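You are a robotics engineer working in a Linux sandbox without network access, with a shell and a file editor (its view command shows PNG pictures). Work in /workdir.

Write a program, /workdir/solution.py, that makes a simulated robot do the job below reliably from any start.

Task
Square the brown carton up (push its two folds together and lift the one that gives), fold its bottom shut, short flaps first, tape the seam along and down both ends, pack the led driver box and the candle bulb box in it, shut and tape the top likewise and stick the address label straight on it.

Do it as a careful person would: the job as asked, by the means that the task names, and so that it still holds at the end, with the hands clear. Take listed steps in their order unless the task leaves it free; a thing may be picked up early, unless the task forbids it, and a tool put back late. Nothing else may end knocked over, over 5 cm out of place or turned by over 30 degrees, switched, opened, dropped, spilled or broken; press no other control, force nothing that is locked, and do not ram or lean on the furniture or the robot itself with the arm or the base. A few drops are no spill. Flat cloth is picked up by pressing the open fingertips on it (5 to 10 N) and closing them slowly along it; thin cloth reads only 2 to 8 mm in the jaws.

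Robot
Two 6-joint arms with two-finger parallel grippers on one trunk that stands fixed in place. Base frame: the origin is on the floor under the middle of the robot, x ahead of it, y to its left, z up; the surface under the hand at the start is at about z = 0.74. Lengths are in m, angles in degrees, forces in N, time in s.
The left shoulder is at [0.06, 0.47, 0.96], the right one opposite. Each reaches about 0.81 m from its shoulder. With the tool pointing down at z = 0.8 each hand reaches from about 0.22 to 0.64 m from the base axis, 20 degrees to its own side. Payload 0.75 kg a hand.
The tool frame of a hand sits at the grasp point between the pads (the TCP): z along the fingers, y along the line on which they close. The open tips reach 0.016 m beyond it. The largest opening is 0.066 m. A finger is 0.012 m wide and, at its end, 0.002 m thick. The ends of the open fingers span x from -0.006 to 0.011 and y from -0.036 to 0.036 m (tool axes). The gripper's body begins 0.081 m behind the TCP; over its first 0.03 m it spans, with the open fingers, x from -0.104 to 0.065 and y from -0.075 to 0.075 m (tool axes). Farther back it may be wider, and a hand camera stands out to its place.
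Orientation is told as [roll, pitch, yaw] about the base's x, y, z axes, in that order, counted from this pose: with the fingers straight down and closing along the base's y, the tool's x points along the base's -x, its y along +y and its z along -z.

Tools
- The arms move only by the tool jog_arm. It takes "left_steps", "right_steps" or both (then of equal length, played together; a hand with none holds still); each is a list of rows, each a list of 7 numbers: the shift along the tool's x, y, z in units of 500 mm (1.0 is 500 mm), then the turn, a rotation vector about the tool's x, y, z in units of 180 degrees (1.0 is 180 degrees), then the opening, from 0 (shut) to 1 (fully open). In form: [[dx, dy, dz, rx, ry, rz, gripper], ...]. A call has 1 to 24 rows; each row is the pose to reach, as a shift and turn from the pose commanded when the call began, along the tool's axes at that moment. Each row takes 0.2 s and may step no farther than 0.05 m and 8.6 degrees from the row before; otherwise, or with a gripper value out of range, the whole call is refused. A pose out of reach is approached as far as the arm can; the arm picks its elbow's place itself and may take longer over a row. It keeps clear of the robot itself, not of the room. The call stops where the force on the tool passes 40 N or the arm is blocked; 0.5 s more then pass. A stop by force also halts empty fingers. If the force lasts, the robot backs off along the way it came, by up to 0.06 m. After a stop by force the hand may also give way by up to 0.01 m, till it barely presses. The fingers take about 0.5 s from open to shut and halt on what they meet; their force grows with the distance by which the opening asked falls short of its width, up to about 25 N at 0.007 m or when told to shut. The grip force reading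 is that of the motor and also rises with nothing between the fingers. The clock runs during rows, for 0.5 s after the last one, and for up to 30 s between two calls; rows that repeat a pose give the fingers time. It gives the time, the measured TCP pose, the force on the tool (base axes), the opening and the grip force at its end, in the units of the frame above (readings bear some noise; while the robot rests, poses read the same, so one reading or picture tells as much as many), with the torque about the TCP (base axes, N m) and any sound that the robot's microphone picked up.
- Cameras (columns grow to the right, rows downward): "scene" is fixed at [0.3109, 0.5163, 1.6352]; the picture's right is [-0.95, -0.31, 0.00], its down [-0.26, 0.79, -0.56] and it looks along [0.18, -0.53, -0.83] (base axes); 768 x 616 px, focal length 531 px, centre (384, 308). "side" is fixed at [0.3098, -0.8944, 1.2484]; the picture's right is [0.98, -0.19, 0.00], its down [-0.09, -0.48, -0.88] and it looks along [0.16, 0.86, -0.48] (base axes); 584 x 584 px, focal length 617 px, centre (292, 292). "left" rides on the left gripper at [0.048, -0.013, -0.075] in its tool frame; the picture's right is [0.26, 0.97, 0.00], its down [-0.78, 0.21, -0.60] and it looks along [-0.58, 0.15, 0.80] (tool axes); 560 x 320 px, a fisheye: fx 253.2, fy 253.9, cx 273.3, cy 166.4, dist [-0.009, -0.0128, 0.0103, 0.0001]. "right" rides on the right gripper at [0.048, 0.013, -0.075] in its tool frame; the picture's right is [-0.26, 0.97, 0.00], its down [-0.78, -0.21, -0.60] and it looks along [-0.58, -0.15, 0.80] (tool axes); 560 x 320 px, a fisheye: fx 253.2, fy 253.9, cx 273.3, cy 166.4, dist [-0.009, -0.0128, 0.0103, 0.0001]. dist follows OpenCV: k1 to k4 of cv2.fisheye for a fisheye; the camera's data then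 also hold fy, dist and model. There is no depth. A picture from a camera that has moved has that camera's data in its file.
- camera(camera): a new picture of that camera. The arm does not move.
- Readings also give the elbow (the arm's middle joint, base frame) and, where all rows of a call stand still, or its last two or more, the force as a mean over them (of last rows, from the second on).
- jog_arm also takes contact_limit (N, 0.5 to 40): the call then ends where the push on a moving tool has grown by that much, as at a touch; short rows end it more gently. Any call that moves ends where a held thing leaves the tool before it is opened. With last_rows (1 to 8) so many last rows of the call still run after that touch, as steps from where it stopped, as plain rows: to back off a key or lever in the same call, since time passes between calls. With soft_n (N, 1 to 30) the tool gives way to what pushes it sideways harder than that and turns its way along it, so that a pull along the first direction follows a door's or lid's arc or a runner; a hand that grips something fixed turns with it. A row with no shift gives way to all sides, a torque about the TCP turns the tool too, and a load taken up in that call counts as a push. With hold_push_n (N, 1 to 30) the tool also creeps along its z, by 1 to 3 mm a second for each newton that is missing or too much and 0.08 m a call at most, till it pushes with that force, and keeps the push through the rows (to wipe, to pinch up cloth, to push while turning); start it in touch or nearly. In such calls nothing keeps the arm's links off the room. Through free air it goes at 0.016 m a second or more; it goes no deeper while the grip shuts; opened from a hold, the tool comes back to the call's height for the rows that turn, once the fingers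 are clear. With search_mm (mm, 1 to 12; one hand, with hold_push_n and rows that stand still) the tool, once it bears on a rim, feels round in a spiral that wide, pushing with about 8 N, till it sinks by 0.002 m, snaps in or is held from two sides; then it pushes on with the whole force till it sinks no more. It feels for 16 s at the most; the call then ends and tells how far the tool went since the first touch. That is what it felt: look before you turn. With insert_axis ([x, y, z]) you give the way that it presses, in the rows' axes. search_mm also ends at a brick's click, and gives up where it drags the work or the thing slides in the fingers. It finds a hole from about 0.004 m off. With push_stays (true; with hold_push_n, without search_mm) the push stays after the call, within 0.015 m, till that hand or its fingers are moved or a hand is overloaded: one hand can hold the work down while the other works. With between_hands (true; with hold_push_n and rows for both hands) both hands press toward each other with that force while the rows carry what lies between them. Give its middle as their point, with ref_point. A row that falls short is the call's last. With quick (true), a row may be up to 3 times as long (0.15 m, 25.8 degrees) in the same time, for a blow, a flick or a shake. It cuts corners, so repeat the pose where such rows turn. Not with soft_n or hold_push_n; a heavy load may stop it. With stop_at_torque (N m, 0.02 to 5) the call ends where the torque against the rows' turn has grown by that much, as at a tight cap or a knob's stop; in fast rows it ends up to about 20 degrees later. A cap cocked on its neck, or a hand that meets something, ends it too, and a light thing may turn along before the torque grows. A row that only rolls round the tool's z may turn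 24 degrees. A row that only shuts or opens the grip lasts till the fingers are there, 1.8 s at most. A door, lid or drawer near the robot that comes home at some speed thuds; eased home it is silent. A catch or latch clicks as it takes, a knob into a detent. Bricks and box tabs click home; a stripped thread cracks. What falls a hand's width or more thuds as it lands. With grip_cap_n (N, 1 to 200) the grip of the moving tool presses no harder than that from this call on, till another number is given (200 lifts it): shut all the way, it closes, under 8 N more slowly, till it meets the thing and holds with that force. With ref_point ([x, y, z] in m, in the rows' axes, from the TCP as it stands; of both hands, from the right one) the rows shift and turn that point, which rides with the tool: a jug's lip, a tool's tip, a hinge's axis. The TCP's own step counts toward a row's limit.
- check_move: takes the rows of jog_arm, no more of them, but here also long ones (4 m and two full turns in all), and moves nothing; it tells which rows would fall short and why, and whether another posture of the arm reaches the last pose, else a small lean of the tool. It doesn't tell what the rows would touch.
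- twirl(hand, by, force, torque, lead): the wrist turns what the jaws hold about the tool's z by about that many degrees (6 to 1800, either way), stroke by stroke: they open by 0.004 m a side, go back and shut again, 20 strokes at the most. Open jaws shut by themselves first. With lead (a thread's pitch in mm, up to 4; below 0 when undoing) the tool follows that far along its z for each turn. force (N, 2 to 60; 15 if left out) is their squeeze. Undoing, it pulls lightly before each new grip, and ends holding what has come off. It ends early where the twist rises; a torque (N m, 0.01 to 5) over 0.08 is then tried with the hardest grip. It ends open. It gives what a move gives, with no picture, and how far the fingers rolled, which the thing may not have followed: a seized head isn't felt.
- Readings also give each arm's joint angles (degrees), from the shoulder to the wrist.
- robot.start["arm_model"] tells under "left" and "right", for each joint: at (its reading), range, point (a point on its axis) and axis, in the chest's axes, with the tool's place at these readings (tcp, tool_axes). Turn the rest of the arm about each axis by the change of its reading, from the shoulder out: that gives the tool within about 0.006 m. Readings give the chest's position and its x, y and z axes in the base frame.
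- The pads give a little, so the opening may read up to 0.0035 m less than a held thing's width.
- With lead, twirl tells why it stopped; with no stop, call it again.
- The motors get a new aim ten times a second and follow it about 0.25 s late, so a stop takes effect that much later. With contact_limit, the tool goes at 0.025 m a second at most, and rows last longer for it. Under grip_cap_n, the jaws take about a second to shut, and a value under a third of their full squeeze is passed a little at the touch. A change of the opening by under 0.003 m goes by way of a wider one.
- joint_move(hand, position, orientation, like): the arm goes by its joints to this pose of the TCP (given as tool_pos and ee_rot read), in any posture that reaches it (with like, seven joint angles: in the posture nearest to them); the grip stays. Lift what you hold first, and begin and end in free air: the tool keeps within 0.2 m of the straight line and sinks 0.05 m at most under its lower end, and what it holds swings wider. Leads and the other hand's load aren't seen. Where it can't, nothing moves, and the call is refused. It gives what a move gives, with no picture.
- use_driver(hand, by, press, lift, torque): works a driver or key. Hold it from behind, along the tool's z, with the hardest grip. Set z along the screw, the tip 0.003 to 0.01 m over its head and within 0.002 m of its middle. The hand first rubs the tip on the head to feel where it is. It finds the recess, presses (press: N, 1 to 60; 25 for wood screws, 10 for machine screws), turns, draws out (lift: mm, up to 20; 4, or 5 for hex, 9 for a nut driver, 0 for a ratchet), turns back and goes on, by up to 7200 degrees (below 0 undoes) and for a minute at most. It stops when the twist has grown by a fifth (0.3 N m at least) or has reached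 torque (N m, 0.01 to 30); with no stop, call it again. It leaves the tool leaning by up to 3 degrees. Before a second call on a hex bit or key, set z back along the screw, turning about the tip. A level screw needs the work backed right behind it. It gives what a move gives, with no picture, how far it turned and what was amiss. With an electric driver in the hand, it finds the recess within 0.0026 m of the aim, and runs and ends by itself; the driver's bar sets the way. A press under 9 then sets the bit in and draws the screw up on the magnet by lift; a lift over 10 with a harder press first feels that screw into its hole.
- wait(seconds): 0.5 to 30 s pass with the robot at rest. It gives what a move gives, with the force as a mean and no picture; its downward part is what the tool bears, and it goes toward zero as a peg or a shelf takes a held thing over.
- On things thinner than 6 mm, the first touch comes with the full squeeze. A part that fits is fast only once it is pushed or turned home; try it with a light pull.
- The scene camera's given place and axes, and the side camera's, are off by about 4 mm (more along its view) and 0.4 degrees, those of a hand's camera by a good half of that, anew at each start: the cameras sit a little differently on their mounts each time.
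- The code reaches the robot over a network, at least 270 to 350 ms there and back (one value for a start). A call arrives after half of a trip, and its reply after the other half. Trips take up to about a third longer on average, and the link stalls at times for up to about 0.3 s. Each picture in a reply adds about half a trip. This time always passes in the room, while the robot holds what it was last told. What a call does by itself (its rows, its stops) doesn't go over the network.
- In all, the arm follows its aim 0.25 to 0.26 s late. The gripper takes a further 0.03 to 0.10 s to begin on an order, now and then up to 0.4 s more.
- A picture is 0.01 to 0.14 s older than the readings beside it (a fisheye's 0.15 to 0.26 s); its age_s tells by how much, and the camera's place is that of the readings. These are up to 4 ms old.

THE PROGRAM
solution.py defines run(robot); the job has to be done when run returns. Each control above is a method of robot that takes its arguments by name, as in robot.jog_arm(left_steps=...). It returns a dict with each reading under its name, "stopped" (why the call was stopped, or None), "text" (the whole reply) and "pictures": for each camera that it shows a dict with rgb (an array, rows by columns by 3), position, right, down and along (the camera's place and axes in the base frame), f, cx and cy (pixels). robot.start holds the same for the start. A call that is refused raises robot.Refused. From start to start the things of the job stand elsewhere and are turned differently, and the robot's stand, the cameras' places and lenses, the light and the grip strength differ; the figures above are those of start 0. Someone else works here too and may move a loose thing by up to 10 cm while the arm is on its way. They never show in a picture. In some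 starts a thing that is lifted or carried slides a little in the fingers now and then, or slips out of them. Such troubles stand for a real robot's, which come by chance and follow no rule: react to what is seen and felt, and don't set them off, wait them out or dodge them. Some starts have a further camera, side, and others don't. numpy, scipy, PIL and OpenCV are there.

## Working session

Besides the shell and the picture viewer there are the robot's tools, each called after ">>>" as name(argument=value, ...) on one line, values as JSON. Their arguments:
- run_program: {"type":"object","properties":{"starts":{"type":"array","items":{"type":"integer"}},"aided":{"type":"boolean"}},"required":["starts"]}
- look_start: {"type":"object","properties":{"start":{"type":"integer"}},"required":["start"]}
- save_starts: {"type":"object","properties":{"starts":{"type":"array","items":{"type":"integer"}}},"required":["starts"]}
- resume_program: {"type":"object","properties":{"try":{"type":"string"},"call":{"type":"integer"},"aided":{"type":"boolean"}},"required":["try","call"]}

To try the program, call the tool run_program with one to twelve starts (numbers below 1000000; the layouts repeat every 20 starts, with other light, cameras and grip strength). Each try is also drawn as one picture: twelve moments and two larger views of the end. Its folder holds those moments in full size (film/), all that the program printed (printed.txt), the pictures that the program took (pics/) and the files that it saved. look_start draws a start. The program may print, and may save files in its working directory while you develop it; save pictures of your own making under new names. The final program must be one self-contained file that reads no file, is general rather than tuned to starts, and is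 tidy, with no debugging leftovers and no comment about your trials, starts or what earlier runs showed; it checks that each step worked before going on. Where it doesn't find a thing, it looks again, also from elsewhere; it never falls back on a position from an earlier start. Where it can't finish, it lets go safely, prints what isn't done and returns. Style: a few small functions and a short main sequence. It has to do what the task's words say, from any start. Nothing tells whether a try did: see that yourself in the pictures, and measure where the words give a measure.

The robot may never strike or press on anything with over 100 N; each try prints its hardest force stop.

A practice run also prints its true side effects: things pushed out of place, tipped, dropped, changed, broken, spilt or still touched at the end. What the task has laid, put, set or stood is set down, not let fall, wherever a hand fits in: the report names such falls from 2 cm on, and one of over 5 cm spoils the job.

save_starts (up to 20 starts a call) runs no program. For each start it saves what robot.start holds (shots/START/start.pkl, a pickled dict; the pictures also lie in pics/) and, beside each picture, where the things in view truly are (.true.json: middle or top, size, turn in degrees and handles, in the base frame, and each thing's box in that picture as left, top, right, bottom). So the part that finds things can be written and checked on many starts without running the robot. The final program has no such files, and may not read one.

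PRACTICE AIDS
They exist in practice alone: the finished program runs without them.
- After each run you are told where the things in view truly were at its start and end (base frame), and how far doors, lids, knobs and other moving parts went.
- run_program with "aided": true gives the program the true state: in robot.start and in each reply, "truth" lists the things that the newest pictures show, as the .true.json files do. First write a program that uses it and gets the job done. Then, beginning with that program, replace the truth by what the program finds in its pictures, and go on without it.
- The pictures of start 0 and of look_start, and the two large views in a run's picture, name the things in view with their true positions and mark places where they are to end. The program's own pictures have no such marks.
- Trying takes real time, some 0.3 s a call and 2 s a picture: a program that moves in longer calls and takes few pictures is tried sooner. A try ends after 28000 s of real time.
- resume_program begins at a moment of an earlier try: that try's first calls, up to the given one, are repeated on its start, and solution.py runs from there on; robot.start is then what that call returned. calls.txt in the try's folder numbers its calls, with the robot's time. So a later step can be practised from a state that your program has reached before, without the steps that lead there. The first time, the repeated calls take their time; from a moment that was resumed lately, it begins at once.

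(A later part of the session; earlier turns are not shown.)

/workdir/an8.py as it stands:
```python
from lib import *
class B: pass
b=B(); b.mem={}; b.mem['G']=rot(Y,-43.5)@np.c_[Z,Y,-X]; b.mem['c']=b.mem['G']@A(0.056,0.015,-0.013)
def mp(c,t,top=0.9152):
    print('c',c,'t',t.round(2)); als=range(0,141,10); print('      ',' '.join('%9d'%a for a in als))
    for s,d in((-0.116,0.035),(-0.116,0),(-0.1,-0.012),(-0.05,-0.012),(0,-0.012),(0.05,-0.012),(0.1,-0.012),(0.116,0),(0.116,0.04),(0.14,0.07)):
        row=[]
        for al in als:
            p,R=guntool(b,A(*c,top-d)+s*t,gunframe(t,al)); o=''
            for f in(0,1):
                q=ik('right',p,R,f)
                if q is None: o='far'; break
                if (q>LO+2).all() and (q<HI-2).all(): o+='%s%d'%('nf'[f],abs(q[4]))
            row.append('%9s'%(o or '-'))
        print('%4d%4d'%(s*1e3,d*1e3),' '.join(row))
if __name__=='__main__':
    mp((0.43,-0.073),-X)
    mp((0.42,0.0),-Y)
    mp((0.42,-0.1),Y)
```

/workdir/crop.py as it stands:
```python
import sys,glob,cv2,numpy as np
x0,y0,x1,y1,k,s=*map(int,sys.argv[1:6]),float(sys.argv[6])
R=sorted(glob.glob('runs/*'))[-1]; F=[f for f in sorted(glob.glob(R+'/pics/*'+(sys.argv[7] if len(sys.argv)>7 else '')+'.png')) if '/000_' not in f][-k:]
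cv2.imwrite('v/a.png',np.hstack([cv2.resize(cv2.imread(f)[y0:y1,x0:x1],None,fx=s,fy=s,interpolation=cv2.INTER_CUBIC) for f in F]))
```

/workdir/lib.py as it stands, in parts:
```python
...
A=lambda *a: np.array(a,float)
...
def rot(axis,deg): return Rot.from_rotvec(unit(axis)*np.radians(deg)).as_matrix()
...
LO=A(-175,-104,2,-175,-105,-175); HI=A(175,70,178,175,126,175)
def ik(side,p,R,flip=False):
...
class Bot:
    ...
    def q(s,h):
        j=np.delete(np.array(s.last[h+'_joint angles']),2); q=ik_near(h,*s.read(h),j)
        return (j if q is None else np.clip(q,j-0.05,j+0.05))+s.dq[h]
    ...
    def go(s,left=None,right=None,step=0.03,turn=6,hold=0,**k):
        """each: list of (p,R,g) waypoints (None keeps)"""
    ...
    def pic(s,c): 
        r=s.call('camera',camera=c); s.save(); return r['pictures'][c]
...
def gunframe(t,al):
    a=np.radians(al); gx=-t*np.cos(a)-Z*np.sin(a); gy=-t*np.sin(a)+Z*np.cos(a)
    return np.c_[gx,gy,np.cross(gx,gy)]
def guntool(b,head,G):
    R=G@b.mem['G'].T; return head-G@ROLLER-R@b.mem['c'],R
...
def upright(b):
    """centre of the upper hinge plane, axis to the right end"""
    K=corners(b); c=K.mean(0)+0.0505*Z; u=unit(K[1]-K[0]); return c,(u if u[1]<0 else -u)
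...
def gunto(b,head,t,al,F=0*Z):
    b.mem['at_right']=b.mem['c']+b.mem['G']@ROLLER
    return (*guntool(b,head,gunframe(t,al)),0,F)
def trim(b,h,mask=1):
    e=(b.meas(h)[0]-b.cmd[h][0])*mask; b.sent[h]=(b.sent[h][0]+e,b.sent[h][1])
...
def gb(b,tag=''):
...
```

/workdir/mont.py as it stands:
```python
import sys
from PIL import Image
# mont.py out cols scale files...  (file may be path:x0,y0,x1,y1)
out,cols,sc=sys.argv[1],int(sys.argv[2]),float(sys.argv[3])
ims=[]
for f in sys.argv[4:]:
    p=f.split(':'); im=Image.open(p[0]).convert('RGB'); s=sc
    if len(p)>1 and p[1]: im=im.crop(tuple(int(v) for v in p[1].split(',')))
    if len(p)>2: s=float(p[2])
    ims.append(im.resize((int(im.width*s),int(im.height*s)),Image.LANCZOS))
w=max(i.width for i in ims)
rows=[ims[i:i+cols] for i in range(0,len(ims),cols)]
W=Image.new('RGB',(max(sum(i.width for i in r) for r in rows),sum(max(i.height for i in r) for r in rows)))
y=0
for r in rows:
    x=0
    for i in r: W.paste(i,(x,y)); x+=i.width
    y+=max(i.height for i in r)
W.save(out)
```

View /workdir/v/a.png

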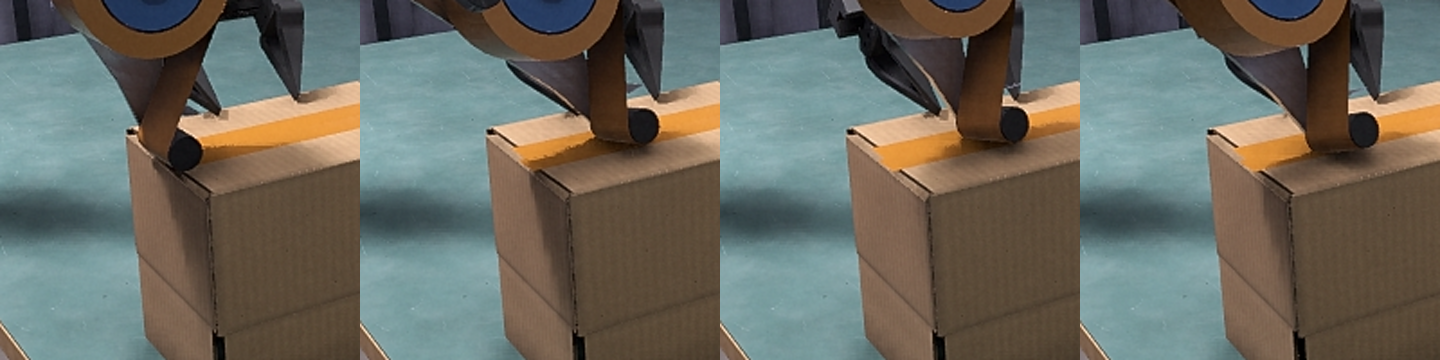

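```bash
cd /workdir && cat > exp.py <<'E'
def main(robot):
    b=Bot(robot,'/workdir/runs/044_start10/state_137.pkl')
    c,_=upright(b); t=-X; top=c+0.0157*Z
    E=c+0.1037*t+0.0037*Z; print(E)
    b.go(right=gunto(b,E+0.02*t+0.010*Z,t,62,-3*Z+3*t),step=0.005); gb(b,'c1')
    b.go(right=gunto(b,E+0.03*t+0.002*Z,t,62,-2*Z+3*t),step=0.005); gb(b,'c2'); b.pic('side')
    b.go(right=gunto(b,E+0.028*t-0.015*Z,t,61,-3*Z+1*t),step=0.005); gb(b,'c3'); print(b.q('right').round())
    b.go(right=gunto(b,E+0.015*t-0.025*Z,t,60,-3*Z-1*t),step=0.005); gb(b,'c4')
    for d in(0.03,0.04,0.05): b.go(right=gunto(b,E+0.012*t-d*Z,t,60,-3*Z-3*t),step=0.005); gb(b,f'd{d}')
    b.pic('side')
    for al in (66,72,78):
        b.go(right=gunto(b,E+(0.012+(al-60)*0.001)*t-0.05*Z,t,al,-2*t-3*Z),turn=3); gb(b,f'al{al}')
    b.pic('side')
    b.go(right=gunto(b,E+0.06*t-0.05*Z,t,78),step=0.01); gb(b,'away'); b.pic('side')
E
python3 dry.py
```

```text
 ok
```

>>> resume_program(try="044_start10", call=137, aided=true)

```text
start 10: the program ran to its end; ended at 334 s after 15 calls; force stops 0; side effects: order back bottom is still touched; order gun is still touched; picture: runs/045_start10/film.png
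truly, at the start (base frame, m): brown carton middle [0.378, 0.083, 0.742], turned 9.0 degrees; led driver box middle [0.314, -0.302, 0.76], turned 55.0 degrees; brown carton inside top [0.385, 0.039, 0.813], turned 9.0 degrees; candle bulb box middle [0.453, -0.313, 0.76], turned 69.0 degrees; address label middle [0.622, -0.304, 0.815], turned -84.0 degrees; brown carton left bottom flap middle [0.362, -0.003, 0.748], turned to 0.0 degrees (shut 90.0, open 0.0); brown carton left wall middle [0.348, 0.078, 0.748], turned to 2.0 degrees (shut 90.0, open 0.0); brown carton front bottom flap middle [0.392, -0.002, 0.742], turned to 0.0 degrees (shut 90.0, open 0.0); brown carton left top flap middle [0.335, 0.16, 0.748], turned to 0.0 degrees (shut 90.0, open 0.0); brown carton front top flap middle [0.364, 0.168, 0.742], turned to 0.0 degrees (shut 90.0, open 0.0); label feeder middle [0.648, -0.301, 0.777], turned -84.0 degrees; brown carton back wall middle [0.516, 0.106, 0.751], turned to 178.0 degrees (shut 90.0, open 0.0); brown carton back bottom flap middle [0.53, 0.021, 0.751], turned to 0.0 degrees (shut 90.0, open 0.0); brown carton back top flap middle [0.502, 0.191, 0.751], turned to 0.0 degrees (shut 90.0, open 0.0); brown carton right bottom flap middle [0.559, 0.03, 0.744], turned to -0.0 degrees (shut 90.0, open 0.0); brown carton right top flap middle [0.532, 0.192, 0.744], turned to -0.0 degrees (shut 90.0, open 0.0)
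truly, at the end (base frame, m): brown carton middle [0.429, -0.13, 0.861], turned 1.0 degrees; led driver box middle [0.314, -0.302, 0.76], turned 55.0 degrees; brown carton inside top [0.428, -0.058, 0.905], turned 1.0 degrees; candle bulb box middle [0.453, -0.313, 0.76], turned 69.0 degrees; address label middle [0.622, -0.304, 0.815], turned -84.0 degrees; brown carton back bottom flap middle [0.434, -0.022, 0.91], turned to 90.6 degrees (shut 90.0, open 0.0); brown carton back wall middle [0.433, 0.013, 0.86], turned to 92.3 degrees (shut 90.0, open 0.0); blue tape gun middle [0.301, -0.069, 1.037], turned 3.0 degrees; brown carton right bottom flap middle [0.498, -0.057, 0.903], turned to 96.0 degrees (shut 90.0, open 0.0); brown carton left bottom flap middle [0.365, -0.06, 0.904], turned to 95.5 degrees (shut 90.0, open 0.0); brown carton front bottom flap middle [0.429, -0.095, 0.911], turned to 90.2 degrees (shut 90.0, open 0.0); brown carton left wall middle [0.329, -0.059, 0.86], turned to 87.7 degrees (shut 90.0, open 0.0); brown carton right wall middle [0.533, -0.058, 0.86], turned to 87.7 degrees (shut 90.0, open 0.0); brown carton back top flap middle [0.433, 0.005, 0.774], turned to 12.8 degrees (shut 90.0, open 0.0); brown carton left top flap middle [0.329, -0.06, 0.778], turned to 0.0 degrees (shut 90.0, open 0.0); brown carton right top flap middle [0.533, -0.058, 0.778], turned to -0.0 degrees (shut 90.0, open 0.0)
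truly, parts that move: brown carton left bottom flap turns from 90 (shut) to 0 (open) degrees: 0 at the start, 0 to 95.5 on the way, 95.5 at the end; brown carton left wall turns from 90 (shut) to 0 (open) degrees: 2 at the start, 2 to 87.7 on the way, 87.7 at the end; brown carton front bottom flap turns from 90 (shut) to 0 (open) degrees: 0 at the start, 0 to 90.4 on the way, 90.2 at the end; brown carton left top flap turns from 90 (shut) to 0 (open) degrees: 0 at the start, 0 to 0 on the way, 0 at the end; brown carton front top flap turns from 90 (shut) to 0 (open) degrees: 0 at the start, -9.7 to 0 on the way, -9.5 at the end; brown carton back wall turns from 90 (shut) to 0 (open) degrees: 178 at the start, 92.3 to 178 on the way, 92.3 at the end; brown carton back bottom flap turns from 90 (shut) to 0 (open) degrees: 0 at the start, 0 to 90.6 on the way, 90.6 at the end; brown carton back top flap turns from 90 (shut) to 0 (open) degrees: 0 at the start, 0 to 12.9 on the way, 12.8 at the end
```

```bash
cd /workdir && R=$(ls -d runs/* | sort -V | tail -1); cat $R/log.txt; python3 crop.py 70 170 270 370 4 1.8 side
```

```text
[ 0.327  -0.073   0.9152]
  >> 138 heard: rip
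[138] c1 e[-4 3 -12] F[3 5 -2] piv43 pry0.4 al62 roller[302 -77 911] c[429 -145 861] y1
[139] c2 e[-2 5 -13] F[4 7 -2] piv44 pry-0.1 al62 roller[294 -76 902] c[429 -145 861] y1
[141] c3 e[3 2 -9] F[0 0 0] piv44 pry-0.0 al60 roller[305 -80 890] c[429 -145 861] y1
[ 68. -15. 116. -10.  30. 153.]
  >> 142 heard: snap
[142] c4 e[0 5 -2] F[-4 -1 5] piv46 pry-1.4 al60 roller[312 -80 887] c[429 -142 861] y1
[143] d0.03 e[0 7 4] F[-7 -1 7] piv47 pry-4.2 al61 roller[311 -78 887] c[429 -142 861] y1
[144] d0.04 e[0 9 13] F[-7 0 14] piv48 pry-4.7 al61 roller[312 -74 887] c[429 -139 861] y1
[145] d0.05 e[-1 11 21] F[-10 -2 18] piv48 pry-4.2 al60 roller[313 -69 886] c[429 -133 861] y1
[147] al66 e[-3 12 20] F[-10 -4 10] piv47 pry-3.4 al65 roller[309 -67 886] c[429 -131 861] y1
[148] al72 e[0 12 22] F[-9 -3 10] piv47 pry-2.7 al70 roller[308 -68 888] c[429 -130 861] y1
[149] al78 e[3 11 25] F[-8 -1 13] piv46 pry-2.7 al76 roller[306 -66 890] c[429 -130 861] y1
[151] away e[7 4 18] F[4 4 8] piv44 pry2.6 al68 roller[307 -66 888] c[429 -130 861] y1
```

View /workdir/v/a.png

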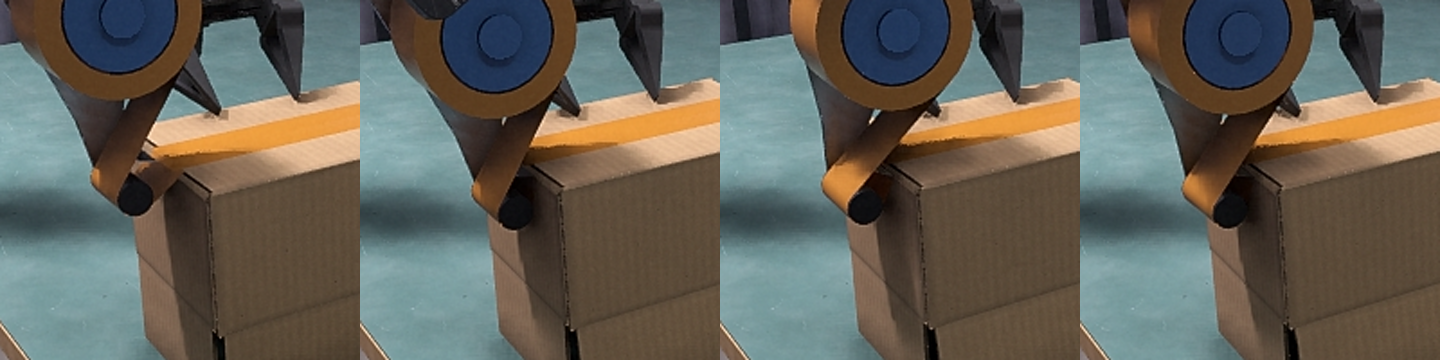

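```bash
cd /workdir && cat > an11.py <<'E'
from an8 import *
def rng(c,ps,top,s,d,f):
    t=rot(Z,ps)@-X; out=[]; prev=None
    for al in range(20,91,2):
        p,R=guntool(b,A(*c,top-d)+s*t,gunframe(t,al)); q=ik('right',p,R,f)
        ok=q is not None and (q>LO+3).all() and (q<HI-3).all() and np.linalg.norm(p-0.1997*R[:,2]-A(.06,-.47,.96))<0.59
        if ok and prev is not None and np.abs(q-prev).max()<150: out[-1][1]=al; out[-1][2]=min(out[-1][2],abs(q[4]))
        elif ok: out.append([al,al,abs(q[4])])
        prev=q if ok else None
    return '%20s'%' '.join('%d-%d(%d)'%tuple(o) for o in out)
for top in(0.915,0.848):
  for c in((0.40,-0.08),):
    for ps in(-30,-15,0,15,30):
        for f in(0,1): print(top,c,'%3d'%ps,'nf'[f],''.join(rng(c,ps,top,s,d,f) for s,d in((-0.116,0.015),(-0.05,-0.012),(0.03,-0.012),(0.11,-0.012),(0.116,0.06))))
E
python3 an11.py;  python3 crop.py 100 230 200 320 2 6 side
```

```text
0.915 (0.4, -0.08) -30 n  20-50(33) 60-90(33) 20-54(43) 66-90(42) 20-66(48) 80-90(47)           20-78(50)           20-82(36)
0.915 (0.4, -0.08) -30 f  20-66(32) 76-90(43) 20-70(42) 80-90(48) 20-76(47) 88-90(49)           20-82(49)           20-84(35)
0.915 (0.4, -0.08) -15 n  20-42(18) 46-90(18) 20-42(30) 50-90(29) 20-50(38) 60-90(37) 20-60(44) 72-90(44) 20-66(31) 74-90(31)
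0.915 (0.4, -0.08) -15 f  20-52(18) 62-90(33) 20-58(29) 68-90(42) 20-66(37) 76-90(46) 20-72(43) 82-90(47) 20-74(30) 82-90(34)
0.915 (0.4, -0.08)   0 n    20-36(1) 38-84(2) 20-36(10) 38-90(10) 20-40(23) 44-90(22) 20-46(35) 54-90(33) 20-54(22) 58-90(21)
0.915 (0.4, -0.08)   0 f    20-36(1) 38-84(2) 20-42(10) 50-90(23) 20-52(22) 60-90(34) 20-60(33) 68-90(41) 20-62(21) 68-90(27)
0.915 (0.4, -0.08)  15 n            20-76(20)           20-84(13)   20-30(3) 32-90(0) 20-32(21) 38-90(17)   20-42(6) 44-90(5)
0.915 (0.4, -0.08)  15 f  20-30(21) 34-76(20) 20-28(14) 32-84(13)   20-30(3) 32-90(0) 20-42(17) 48-90(25)  20-44(5) 48-90(10)
0.915 (0.4, -0.08)  30 n            20-70(40)           20-76(40)           20-90(38)           20-90(30)           22-90(35)
0.915 (0.4, -0.08)  30 f  20-28(41) 34-70(41) 20-26(40) 32-76(40) 20-24(38) 30-90(38)           24-90(32) 22-30(35) 36-90(36)
0.848 (0.4, -0.08) -30 n  20-58(22) 64-90(23) 20-62(31) 70-90(31) 20-70(35) 80-90(34)           20-82(36)           20-84(23)
0.848 (0.4, -0.08) -30 f  20-66(22) 74-90(29) 20-70(31) 80-90(36) 20-78(34) 86-90(36)           20-84(36)           20-86(22)
0.848 (0.4, -0.08) -15 n  20-48(10) 52-90(10) 20-50(19) 56-90(19) 20-56(27) 64-90(26) 20-66(32) 74-90(31) 20-70(19) 76-90(18)
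0.848 (0.4, -0.08) -15 f   20-54(9) 60-90(18) 20-60(19) 66-90(27) 20-66(26) 74-90(32) 20-74(31) 82-90(35) 20-74(18) 80-90(20)
0.848 (0.4, -0.08)   0 n   20-32(21) 40-90(6)   20-42(3) 44-90(2) 20-46(13) 50-90(12) 20-52(22) 58-90(21)   20-60(8) 62-90(8)
0.848 (0.4, -0.08)   0 f    20-42(6) 44-90(6)   20-44(2) 48-90(8) 20-52(12) 58-90(19) 20-60(21) 68-90(28)  20-62(8) 66-90(11)
0.848 (0.4, -0.08)  15 n            20-80(23)           20-90(18)  20-26(29) 34-90(9)   20-40(7) 44-90(5)  20-44(14) 48-90(7)
0.848 (0.4, -0.08)  15 f  20-36(24) 42-80(24) 20-36(18) 40-90(18)  20-38(9) 42-90(10)   20-44(5) 46-90(8)   20-48(8) 52-90(8)
0.848 (0.4, -0.08)  30 n            20-74(41)           20-82(40)           20-90(39)           20-90(35)           28-90(38)
0.848 (0.4, -0.08)  30 f  20-34(41) 40-74(41) 20-32(41) 40-82(41) 20-32(40) 40-90(40) 20-28(35) 36-90(37) 28-40(39) 48-90(39)
```

View /workdir/v/a.png

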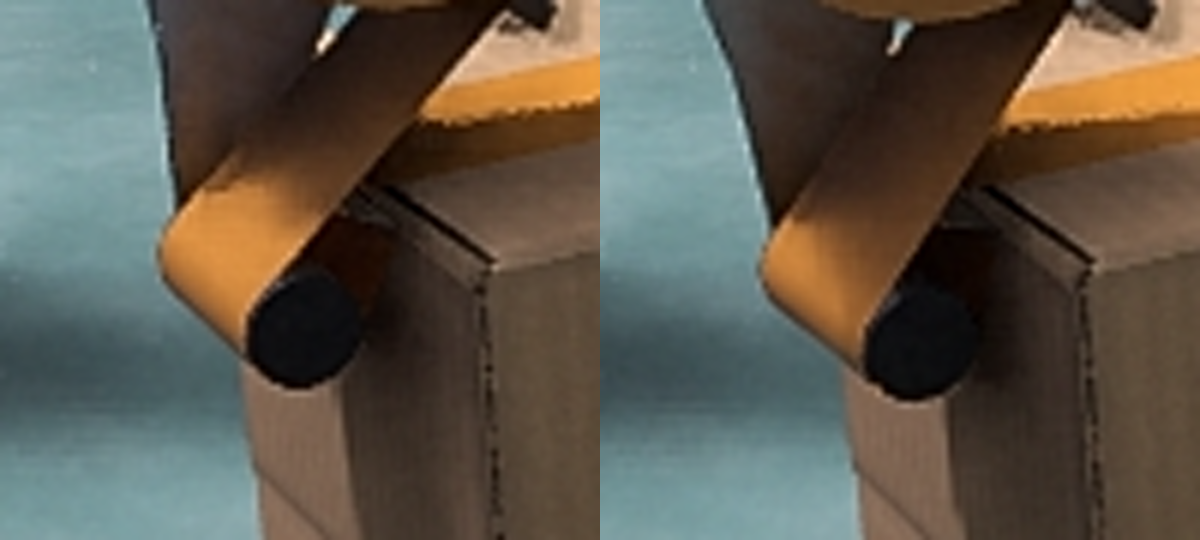

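```bash
cd /workdir && cat > exp.py <<'E'
def main(robot):
    b=Bot(robot,'/workdir/runs/041_start10/state_139.pkl')
    c,_=upright(b); t=-X; top=c+0.0157*Z
    E=c+0.1037*t+0.0037*Z; print(E)
    b.go(right=gunto(b,top,t,38,-6*Z),turn=4); gb(b,'on')
    b.go(right=[gunto(b,top+0.05*t,t,44,-6*Z+3*t),gunto(b,top+0.095*t,t,46,-5*Z+3*t)],step=0.01); gb(b,'edge')
    b.go(right=gunto(b,E+0.02*t+0.010*Z,t,44,-3*Z+3*t),step=0.005); gb(b,'c1')
    b.go(right=gunto(b,E+0.026*t+0.002*Z,t,42,-2*Z+2*t),step=0.005); gb(b,'c2')
    b.go(right=gunto(b,E+0.02*t-0.012*Z,t,40,-3*Z),step=0.005); gb(b,'c3'); print(b.q('right').round())
    for d in(0.025,0.04,0.055): b.go(right=gunto(b,E+0.012*t-d*Z,t,40,-3*Z-3*t),step=0.005); gb(b,f'd{d}')
    b.pic('side')
    for al in (46,51,56,60):
        b.go(right=gunto(b,E+0.012*t-0.055*Z,t,al,-3*t-3*Z),turn=3); gb(b,f'al{al}')
    b.pic('side')
    b.go(right=gunto(b,E+0.06*t-0.055*Z,t,50),step=0.01); gb(b,'away'); b.pic('side')
    b.go(right=gunto(b,E+0.06*t+0.03*Z,t,45),step=0.01); gb(b,'up'); b.pic('side')
E
python3 dry.py
```

```text
 ok
```

>>> resume_program(try="041_start10", call=139, aided=true)

```text
start 10: the program ran to its end; ended at 345 s after 18 calls; force stops 0; side effects: order back bottom is still touched; order gun is still touched; picture: runs/046_start10/film.png
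truly, at the start (base frame, m): brown carton middle [0.378, 0.083, 0.742], turned 9.0 degrees; led driver box middle [0.314, -0.302, 0.76], turned 55.0 degrees; brown carton inside top [0.385, 0.039, 0.813], turned 9.0 degrees; candle bulb box middle [0.453, -0.313, 0.76], turned 69.0 degrees; address label middle [0.622, -0.304, 0.815], turned -84.0 degrees; brown carton left bottom flap middle [0.362, -0.003, 0.748], turned to 0.0 degrees (shut 90.0, open 0.0); brown carton left wall middle [0.348, 0.078, 0.748], turned to 2.0 degrees (shut 90.0, open 0.0); brown carton front bottom flap middle [0.392, -0.002, 0.742], turned to 0.0 degrees (shut 90.0, open 0.0); brown carton left top flap middle [0.335, 0.16, 0.748], turned to 0.0 degrees (shut 90.0, open 0.0); brown carton front top flap middle [0.364, 0.168, 0.742], turned to 0.0 degrees (shut 90.0, open 0.0); label feeder middle [0.648, -0.301, 0.777], turned -84.0 degrees; brown carton back wall middle [0.516, 0.106, 0.751], turned to 178.0 degrees (shut 90.0, open 0.0); brown carton back bottom flap middle [0.53, 0.021, 0.751], turned to 0.0 degrees (shut 90.0, open 0.0); brown carton back top flap middle [0.502, 0.191, 0.751], turned to 0.0 degrees (shut 90.0, open 0.0); brown carton right bottom flap middle [0.559, 0.03, 0.744], turned to -0.0 degrees (shut 90.0, open 0.0); brown carton right top flap middle [0.532, 0.192, 0.744], turned to -0.0 degrees (shut 90.0, open 0.0)
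truly, at the end (base frame, m): brown carton middle [0.43, -0.145, 0.861], turned 1.0 degrees; led driver box middle [0.314, -0.302, 0.76], turned 55.0 degrees; brown carton inside top [0.429, -0.073, 0.906], turned 1.0 degrees; candle bulb box middle [0.453, -0.313, 0.76], turned 69.0 degrees; address label middle [0.622, -0.304, 0.815], turned -84.0 degrees; brown carton back bottom flap middle [0.434, -0.037, 0.912], turned to 90.5 degrees (shut 90.0, open 0.0); brown carton back wall middle [0.433, -0.001, 0.861], turned to 92.3 degrees (shut 90.0, open 0.0); blue tape gun middle [0.208, -0.074, 1.068], turned -2.0 degrees; brown carton right bottom flap middle [0.498, -0.071, 0.904], turned to 96.0 degrees (shut 90.0, open 0.0); brown carton left bottom flap middle [0.365, -0.075, 0.905], turned to 95.5 degrees (shut 90.0, open 0.0); brown carton front bottom flap middle [0.429, -0.109, 0.912], turned to 90.2 degrees (shut 90.0, open 0.0); brown carton right wall middle [0.534, -0.072, 0.861], turned to 87.7 degrees (shut 90.0, open 0.0); brown carton left wall middle [0.33, -0.074, 0.861], turned to 87.7 degrees (shut 90.0, open 0.0); brown carton back top flap middle [0.433, -0.002, 0.775], turned to 1.7 degrees (shut 90.0, open 0.0); brown carton left top flap middle [0.33, -0.074, 0.779], turned to 0.0 degrees (shut 90.0, open 0.0); brown carton right top flap middle [0.534, -0.072, 0.779], turned to -0.0 degrees (shut 90.0, open 0.0)
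truly, parts that move: brown carton left bottom flap turns from 90 (shut) to 0 (open) degrees: 0 at the start, 0 to 95.5 on the way, 95.5 at the end; brown carton left wall turns from 90 (shut) to 0 (open) degrees: 2 at the start, 2 to 87.7 on the way, 87.7 at the end; brown carton front bottom flap turns from 90 (shut) to 0 (open) degrees: 0 at the start, 0 to 90.3 on the way, 90.2 at the end; brown carton left top flap turns from 90 (shut) to 0 (open) degrees: 0 at the start, 0 to 0 on the way, 0 at the end; brown carton front top flap turns from 90 (shut) to 0 (open) degrees: 0 at the start, 0 to 0 on the way, 0 at the end; brown carton back wall turns from 90 (shut) to 0 (open) degrees: 178 at the start, 92.3 to 178 on the way, 92.3 at the end; brown carton back bottom flap turns from 90 (shut) to 0 (open) degrees: 0 at the start, 0 to 90.5 on the way, 90.5 at the end; brown carton back top flap turns from 90 (shut) to 0 (open) degrees: 0 at the start, 0 to 1.7 on the way, 1.7 at the end
```

```bash
cd /workdir && R=$(ls -d runs/* | sort -V | tail -1); cat $R/log.txt; python3 crop.py 70 170 270 370 4 1.8 side
```

```text
[ 0.327  -0.073   0.9152]
[140] on e[8 0 -5] F[-2 -5 -1] piv44 pry0.0 al36 roller[444 -82 925] c[429 -145 861] y1
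  >> 141 heard: rip, rip
[141] edge e[1 2 -8] F[2 4 2] piv44 pry2.5 al42 roller[350 -76 926] c[429 -145 861] y1
  >> 142 heard: rip
[142] c1 e[0 3 -10] F[2 4 -2] piv44 pry1.5 al43 roller[312 -74 914] c[429 -145 861] y1
[143] c2 e[3 2 -12] F[1 -1 -1] piv44 pry1.2 al41 roller[309 -77 906] c[429 -145 861] y1
[144] c3 e[3 2 -13] F[-2 -1 -1] piv44 pry1.5 al39 roller[315 -77 890] c[429 -145 861] y1
[ 88. -15. 131. 102. -33.  36.]
  >> 145 heard: rip
[145] d0.025 e[-2 4 -11] F[-10 0 1] piv44 pry1.2 al40 roller[315 -73 877] c[429 -145 861] y1
  >> 146 heard: rip
[146] d0.04 e[-2 4 -11] F[-9 0 1] piv44 pry0.7 al40 roller[314 -73 862] c[429 -145 861] y1
[147] d0.055 e[-2 5 -10] F[-7 0 1] piv44 pry0.6 al41 roller[313 -73 847] c[429 -145 861] y1
[149] al46 e[7 3 -6] F[-4 3 -8] piv44 pry-6.0 al50 roller[312 -76 844] c[430 -145 861] y1
[150] al51 e[3 5 -4] F[-5 2 -5] piv45 pry-6.4 al55 roller[307 -77 846] c[430 -145 861] y1
[151] al56 e[1 6 -1] F[-10 -6 0] piv45 pry-7.2 al61 roller[302 -76 850] c[430 -145 861] y1
[152] al60 e[-1 8 1] F[-10 -5 0] piv46 pry-7.2 al65 roller[298 -75 852] c[430 -145 861] y1
[154] away e[9 2 -6] F[1 3 -1] piv45 pry-7.0 al55 roller[266 -80 843] c[430 -145 861] y1
[156] up e[3 3 -7] F[1 3 -8] piv43 pry-3.8 al46 roller[269 -75 931] c[430 -145 861] y1
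```

View /workdir/v/a.png

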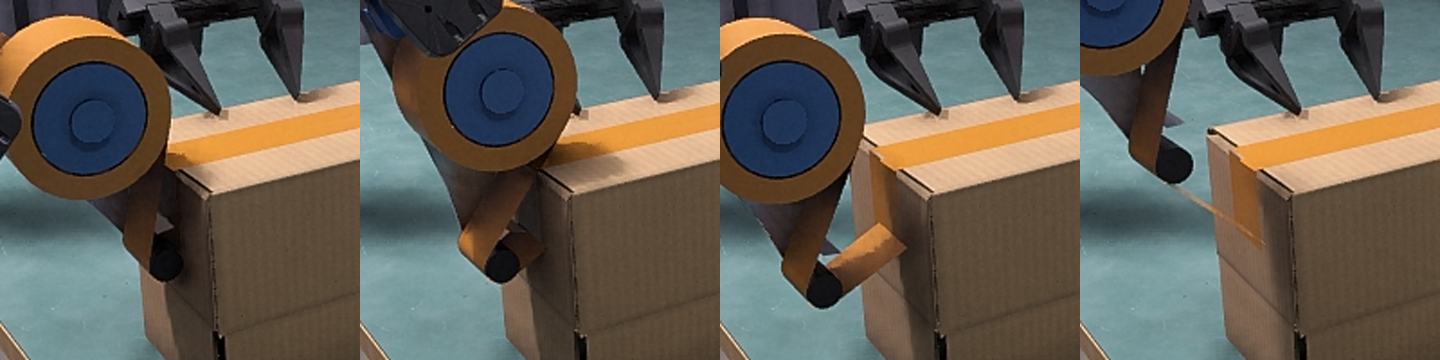

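```bash
cd /workdir && cat > exp.py <<'E'
def main(robot):
    b=Bot(robot,'/workdir/runs/046_start10/state_146.pkl')
    c,_=upright(b); t=-X; top=c+0.0157*Z
    E=c+0.1037*t+0.0037*Z; print(E)
    for al in (44,48,52,56,60):
        b.go(right=gunto(b,E+0.012*t-0.04*Z,t,al,-2*t-2*Z),turn=3); gb(b,f'al{al}')
    b.pic('side')
    b.go(right=gunto(b,E+0.012*t-0.05*Z,t,60,-2*t-2*Z),turn=3); gb(b,f'pull')
    b.go(right=gunto(b,E+0.03*t-0.05*Z,t,55),step=0.005); gb(b,'away'); b.pic('side')
    b.go(right=gunto(b,E+0.06*t-0.05*Z,t,50),step=0.01); gb(b,'away'); b.pic('side')
    b.go(right=gunto(b,E+0.06*t+0.03*Z,t,45),step=0.01); gb(b,'up'); b.pic('side')
E
python3 dry.py
```

```text
 ok
```

>>> resume_program(try="046_start10", call=146, aided=true)

```text
start 10: the program ran to its end; ended at 348 s after 13 calls; force stops 0; side effects: order back bottom is still touched; order gun is still touched; picture: runs/047_start10/film.png
truly, at the start (base frame, m): brown carton middle [0.378, 0.083, 0.742], turned 9.0 degrees; led driver box middle [0.314, -0.302, 0.76], turned 55.0 degrees; brown carton inside top [0.385, 0.039, 0.813], turned 9.0 degrees; candle bulb box middle [0.453, -0.313, 0.76], turned 69.0 degrees; address label middle [0.622, -0.304, 0.815], turned -84.0 degrees; brown carton left bottom flap middle [0.362, -0.003, 0.748], turned to 0.0 degrees (shut 90.0, open 0.0); brown carton left wall middle [0.348, 0.078, 0.748], turned to 2.0 degrees (shut 90.0, open 0.0); brown carton front bottom flap middle [0.392, -0.002, 0.742], turned to 0.0 degrees (shut 90.0, open 0.0); brown carton left top flap middle [0.335, 0.16, 0.748], turned to 0.0 degrees (shut 90.0, open 0.0); brown carton front top flap middle [0.364, 0.168, 0.742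], turned to 0.0 degrees (shut 90.0, open 0.0); label feeder middle [0.648, -0.301, 0.777], turned -84.0 degrees; brown carton back wall middle [0.516, 0.106, 0.751], turned to 178.0 degrees (shut 90.0, open 0.0); brown carton back bottom flap middle [0.53, 0.021, 0.751], turned to 0.0 degrees (shut 90.0, open 0.0); brown carton back top flap middle [0.502, 0.191, 0.751], turned to 0.0 degrees (shut 90.0, open 0.0); brown carton right bottom flap middle [0.559, 0.03, 0.744], turned to -0.0 degrees (shut 90.0, open 0.0); brown carton right top flap middle [0.532, 0.192, 0.744], turned to -0.0 degrees (shut 90.0, open 0.0)
truly, at the end (base frame, m): brown carton middle [0.429, -0.145, 0.861], turned 1.0 degrees; led driver box middle [0.314, -0.302, 0.76], turned 55.0 degrees; brown carton inside top [0.429, -0.073, 0.906], turned 1.0 degrees; candle bulb box middle [0.453, -0.313, 0.76], turned 69.0 degrees; address label middle [0.622, -0.304, 0.815], turned -84.0 degrees; brown carton back bottom flap middle [0.434, -0.037, 0.912], turned to 90.5 degrees (shut 90.0, open 0.0); brown carton back wall middle [0.433, -0.001, 0.861], turned to 92.3 degrees (shut 90.0, open 0.0); blue tape gun middle [0.207, -0.073, 1.066], turned -3.0 degrees; brown carton right bottom flap middle [0.498, -0.071, 0.904], turned to 96.0 degrees (shut 90.0, open 0.0); brown carton left bottom flap middle [0.365, -0.075, 0.905], turned to 95.5 degrees (shut 90.0, open 0.0); brown carton front bottom flap middle [0.429, -0.109, 0.912], turned to 90.2 degrees (shut 90.0, open 0.0); brown carton right wall middle [0.533, -0.072, 0.861], turned to 87.7 degrees (shut 90.0, open 0.0); brown carton left wall middle [0.329, -0.074, 0.861], turned to 87.7 degrees (shut 90.0, open 0.0); brown carton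 back top flap middle [0.433, -0.002, 0.775], turned to 1.5 degrees (shut 90.0, open 0.0); brown carton left top flap middle [0.329, -0.074, 0.779], turned to 0.0 degrees (shut 90.0, open 0.0); brown carton right top flap middle [0.533, -0.072, 0.779], turned to -0.0 degrees (shut 90.0, open 0.0)
truly, parts that move: brown carton left bottom flap turns from 90 (shut) to 0 (open) degrees: 0 at the start, 0 to 95.5 on the way, 95.5 at the end; brown carton left wall turns from 90 (shut) to 0 (open) degrees: 2 at the start, 2 to 87.7 on the way, 87.7 at the end; brown carton front bottom flap turns from 90 (shut) to 0 (open) degrees: 0 at the start, 0 to 90.3 on the way, 90.2 at the end; brown carton left top flap turns from 90 (shut) to 0 (open) degrees: 0 at the start, 0 to 0 on the way, 0 at the end; brown carton front top flap turns from 90 (shut) to 0 (open) degrees: 0 at the start, 0 to 0 on the way, 0 at the end; brown carton back wall turns from 90 (shut) to 0 (open) degrees: 178 at the start, 92.3 to 178 on the way, 92.3 at the end; brown carton back bottom flap turns from 90 (shut) to 0 (open) degrees: 0 at the start, 0 to 90.5 on the way, 90.5 at the end; brown carton back top flap turns from 90 (shut) to 0 (open) degrees: 0 at the start, 0 to 1.5 on the way, 1.5 at the end
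```

```bash
cd /workdir && R=$(ls -d runs/* | sort -V | tail -1); cat $R/log.txt; python3 crop.py 70 170 270 370 4 1.8 side
```

```text
[ 0.3269 -0.073   0.9152]
[147] al44 e[10 3 -8] F[-2 3 -8] piv44 pry-6.4 al49 roller[314 -78 855] c[429 -145 861] y1
  >> 148 heard: snap
[148] al48 e[9 2 -8] F[-2 2 -9] piv44 pry-6.9 al53 roller[311 -76 855] c[429 -145 861] y1
[149] al52 e[7 2 -7] F[-1 3 -8] piv44 pry-6.6 al57 roller[311 -77 857] c[429 -145 861] y1
[150] al56 e[7 3 -4] F[-5 -6 -6] piv44 pry-6.9 al61 roller[309 -79 861] c[429 -145 861] y1
[151] al60 e[6 4 -2] F[-6 -6 -5] piv45 pry-7.0 al65 roller[307 -78 864] c[429 -145 861] y1
[153] pull e[2 7 2] F[-4 0 6] piv45 pry-6.9 al65 roller[303 -73 857] c[429 -145 861] y1
[154] away e[9 2 -5] F[3 7 -4] piv45 pry-7.1 al60 roller[294 -80 849] c[429 -145 861] y1
[156] away e[9 2 -6] F[1 4 -2] piv45 pry-7.4 al55 roller[264 -80 847] c[429 -145 861] y1
[158] up e[5 4 -7] F[1 3 -9] piv44 pry-6.8 al49 roller[262 -76 925] c[429 -145 861] y1
```

View /workdir/v/a.png

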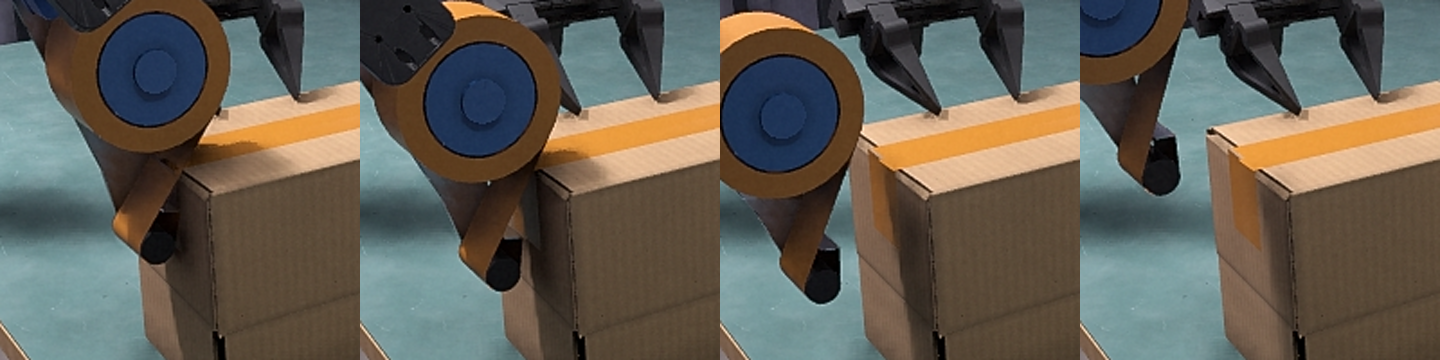

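```bash
cd /workdir && cat > exp.py <<'E'
def main(robot):
    b=Bot(robot,'/workdir/runs/040_start10/state_123.pkl')
    c,_=upright(b); t=-X; top=c+0.0157*Z
    E=c-0.1037*t+0.0037*Z; print(E); al=60
    b.go(right=[gunto(b,E-0.04*t+0.04*Z,t,al),gunto(b,E-0.035*t-0.018*Z,t,al)],step=0.015,hold=1); gb(b,'out'); trim(b,'right')
    b.go(right=[gunto(b,E-0.012*t-0.018*Z,t,al),gunto(b,E-0.012*t-0.018*Z,t,al,3*t)],step=0.005,hold=1); gb(b,'press'); b.pic('side')
    b.go(right=gunto(b,E-0.012*t-0.005*Z,t,al,3*t+2*Z),step=0.004); gb(b,'up')
    b.go(right=gunto(b,E-0.008*t+0.008*Z,t,al,3*t+1*Z),step=0.004); gb(b,'c1')
    b.go(right=gunto(b,E+0.002*t+0.012*Z,t,al,3*t-2*Z),step=0.004); gb(b,'c2'); b.pic('side')
    b.go(right=gunto(b,E+0.03*t+0.012*Z,t,al,3*t-5*Z),step=0.008); gb(b,'c3')
    b.go(right=gunto(b,E+0.07*t+0.012*Z,t,al,3*t-5*Z),step=0.008); gb(b,'top'); b.pic('side'); b.pic('scene')
E
python3 dry.py
```

```text
 ok
```

>>> resume_program(try="040_start10", call=123, aided=true)

```text
start 10: the program ran to its end; ended at 299 s after 11 calls; force stops 0; side effects: order back bottom is still touched; order front bottom is still touched; order gun is still touched; picture: runs/048_start10/film.png
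truly, at the start (base frame, m): brown carton middle [0.378, 0.083, 0.742], turned 9.0 degrees; led driver box middle [0.314, -0.302, 0.76], turned 55.0 degrees; brown carton inside top [0.385, 0.039, 0.813], turned 9.0 degrees; candle bulb box middle [0.453, -0.313, 0.76], turned 69.0 degrees; address label middle [0.622, -0.304, 0.815], turned -84.0 degrees; brown carton left bottom flap middle [0.362, -0.003, 0.748], turned to 0.0 degrees (shut 90.0, open 0.0); brown carton left wall middle [0.348, 0.078, 0.748], turned to 2.0 degrees (shut 90.0, open 0.0); brown carton front bottom flap middle [0.392, -0.002, 0.742], turned to 0.0 degrees (shut 90.0, open 0.0); brown carton left top flap middle [0.335, 0.16, 0.748], turned to 0.0 degrees (shut 90.0, open 0.0); brown carton front top flap middle [0.364, 0.168, 0.742], turned to 0.0 degrees (shut 90.0, open 0.0); label feeder middle [0.648, -0.301, 0.777], turned -84.0 degrees; brown carton back wall middle [0.516, 0.106, 0.751], turned to 178.0 degrees (shut 90.0, open 0.0); brown carton back bottom flap middle [0.53, 0.021, 0.751], turned to 0.0 degrees (shut 90.0, open 0.0); brown carton back top flap middle [0.502, 0.191, 0.751], turned to 0.0 degrees (shut 90.0, open 0.0); brown carton right bottom flap middle [0.559, 0.03, 0.744], turned to -0.0 degrees (shut 90.0, open 0.0); brown carton right top flap middle [0.532, 0.192, 0.744], turned to -0.0 degrees (shut 90.0, open 0.0)
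truly, at the end (base frame, m): brown carton middle [0.429, -0.145, 0.861], turned 1.0 degrees; led driver box middle [0.314, -0.302, 0.76], turned 55.0 degrees; brown carton inside top [0.428, -0.073, 0.906], turned 1.0 degrees; candle bulb box middle [0.453, -0.313, 0.76], turned 69.0 degrees; address label middle [0.622, -0.304, 0.815], turned -84.0 degrees; brown carton left bottom flap middle [0.365, -0.075, 0.905], turned to 95.5 degrees (shut 90.0, open 0.0); brown carton left wall middle [0.329, -0.074, 0.861], turned to 87.7 degrees (shut 90.0, open 0.0); brown carton back bottom flap middle [0.433, -0.037, 0.912], turned to 90.6 degrees (shut 90.0, open 0.0); brown carton front bottom flap middle [0.429, -0.109, 0.912], turned to 90.5 degrees (shut 90.0, open 0.0); blue tape gun middle [0.432, -0.074, 1.07], turned -1.0 degrees; brown carton back wall middle [0.433, -0.001, 0.861], turned to 92.4 degrees (shut 90.0, open 0.0); brown carton right bottom flap middle [0.497, -0.071, 0.904], turned to 96.0 degrees (shut 90.0, open 0.0); brown carton left top flap middle [0.329, -0.074, 0.779], turned to 0.0 degrees (shut 90.0, open 0.0); brown carton back top flap middle [0.433, -0.002, 0.775], turned to 1.6 degrees (shut 90.0, open 0.0); brown carton right wall middle [0.533, -0.072, 0.861], turned to 87.7 degrees (shut 90.0, open 0.0); brown carton front top flap middle [0.429, -0.144, 0.775], turned to 1.4 degrees (shut 90.0, open 0.0)
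truly, parts that move: brown carton left bottom flap turns from 90 (shut) to 0 (open) degrees: 0 at the start, 0 to 95.5 on the way, 95.5 at the end; brown carton left wall turns from 90 (shut) to 0 (open) degrees: 2 at the start, 2 to 87.7 on the way, 87.7 at the end; brown carton front bottom flap turns from 90 (shut) to 0 (open) degrees: 0 at the start, 0 to 90.5 on the way, 90.5 at the end; brown carton left top flap turns from 90 (shut) to 0 (open) degrees: 0 at the start, 0 to 0 on the way, 0 at the end; brown carton front top flap turns from 90 (shut) to 0 (open) degrees: 0 at the start, 0 to 1.6 on the way, 1.4 at the end; brown carton back wall turns from 90 (shut) to 0 (open) degrees: 178 at the start, 92.4 to 178 on the way, 92.4 at the end; brown carton back bottom flap turns from 90 (shut) to 0 (open) degrees: 0 at the start, 0 to 90.6 on the way, 90.6 at the end; brown carton back top flap turns from 90 (shut) to 0 (open) degrees: 0 at the start, 0 to 1.6 on the way, 1.6 at the end
```

```bash
cd /workdir && R=$(ls -d runs/* | sort -V | tail -1); cat $R/log.txt; python3 crop.py 200 130 400 330 3 1.8 side; cp v/a.png v/b.png; python3 mont.py v/a.png 2 1 v/b.png $(ls $R/pics/*scene.png | tail -1):200,130,560,490
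```

```text
[ 0.5344 -0.073   0.9152]
[124] out e[-8 3 10] F[11 8 -1] piv44 pry-0.6 al58 roller[567 -75 910] c[429 -145 861] y1
[125] press e[-5 1 -4] F[10 6 -3] piv44 pry0.1 al58 roller[547 -76 896] c[429 -145 861] y1
[127] up e[-9 4 4] F[3 2 -8] piv44 pry0.1 al58 roller[543 -72 917] c[429 -145 861] y1
[128] c1 e[-10 5 0] F[3 1 -9] piv43 pry-0.1 al59 roller[535 -68 924] c[429 -145 861] y1
[129] c2 e[-9 3 -3] F[9 5 1] piv44 pry0.1 al59 roller[528 -73 926] c[429 -145 861] y1
  >> 131 heard: rip
[131] c3 e[-9 2 -4] F[8 4 5] piv44 pry1.1 al58 roller[504 -75 926] c[429 -145 861] y1
  >> 132 heard: rip
[132] top e[-8 1 -6] F[6 4 6] piv44 pry2.0 al56 roller[469 -77 925] c[429 -145 861] y1
```

View /workdir/v/a.png

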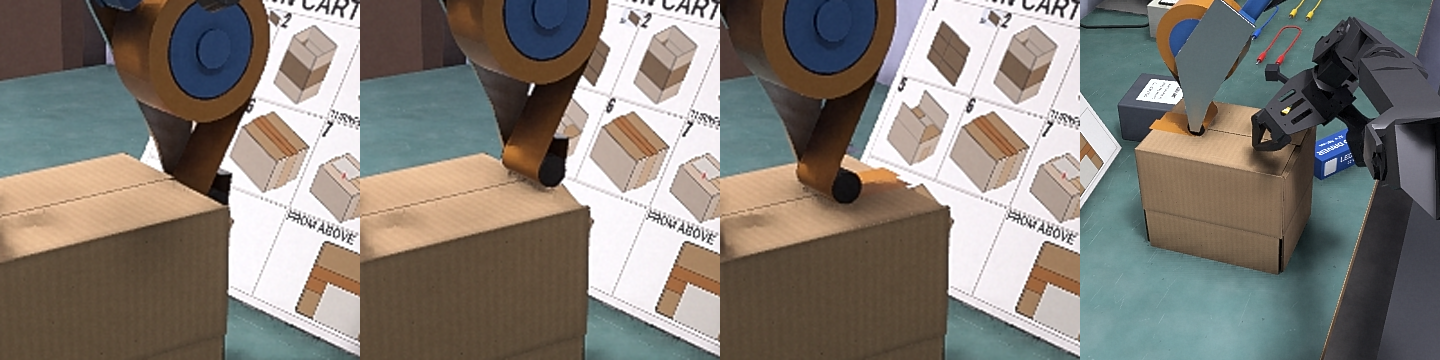

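```bash
cd /workdir && cat > exp.py <<'E'
def main(robot):
    b=Bot(robot,'/workdir/runs/040_start10/state_123.pkl')
    c,_=upright(b); t=-X; top=c+0.0157*Z
    E=c-0.1037*t+0.0037*Z; print(E); al=74
    b.go(right=[gunto(b,E-0.04*t+0.04*Z,t,al),gunto(b,E-0.035*t-0.018*Z,t,al)],step=0.015,hold=1); gb(b,'out'); trim(b,'right')
    b.go(right=[gunto(b,E-0.012*t-0.018*Z,t,al),gunto(b,E-0.012*t-0.018*Z,t,al,3*t)],step=0.005,hold=1); gb(b,'press'); b.pic('scene')
    b.go(right=gunto(b,E-0.012*t-0.018*Z,t,al,5*t),hold=2); gb(b,'press5'); b.pic('scene')
    b.go(right=gunto(b,E-0.012*t-0.005*Z,t,al,5*t+2*Z),step=0.004); gb(b,'up'); b.pic('scene')
    b.go(right=gunto(b,E-0.008*t+0.008*Z,t,al,3*t+1*Z),step=0.004); gb(b,'c1')
    b.go(right=gunto(b,E+0.002*t+0.012*Z,t,al,3*t-2*Z),step=0.004); gb(b,'c2')
    b.go(right=gunto(b,E+0.03*t+0.012*Z,t,68,3*t-5*Z),step=0.008); gb(b,'c3')
    b.go(right=gunto(b,E+0.07*t+0.012*Z,t,62,3*t-5*Z),step=0.008); gb(b,'top'); b.pic('scene')
E
python3 dry.py
```

```text
  recent call last):
  File "/workdir/dry.py", line 30, in <module>
    try: exec(src,globals()); main(Fake()); err='ok'
                              ~~~~^^^^^^^^
  File "<string>", line 5, in main
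  File "/workdir/lib.py", line 130, in go
    return s.rows(out,**k)
           ~~~~~~^^^^^^^^^
  File "/workdir/lib.py", line 107, in rows
    if q is None or (q<LO-1).any() or (q>HI+1).any(): raise ValueError(f'out of reach {h} {p} {q}')
                                                      ^^^^^^^^^^^^^^^^^^^^^^^^^^^^^^^^^^^^^^^^^^^^^
ValueError: out of reach right [ 0.5536 -0.0861  1.1539] None
```

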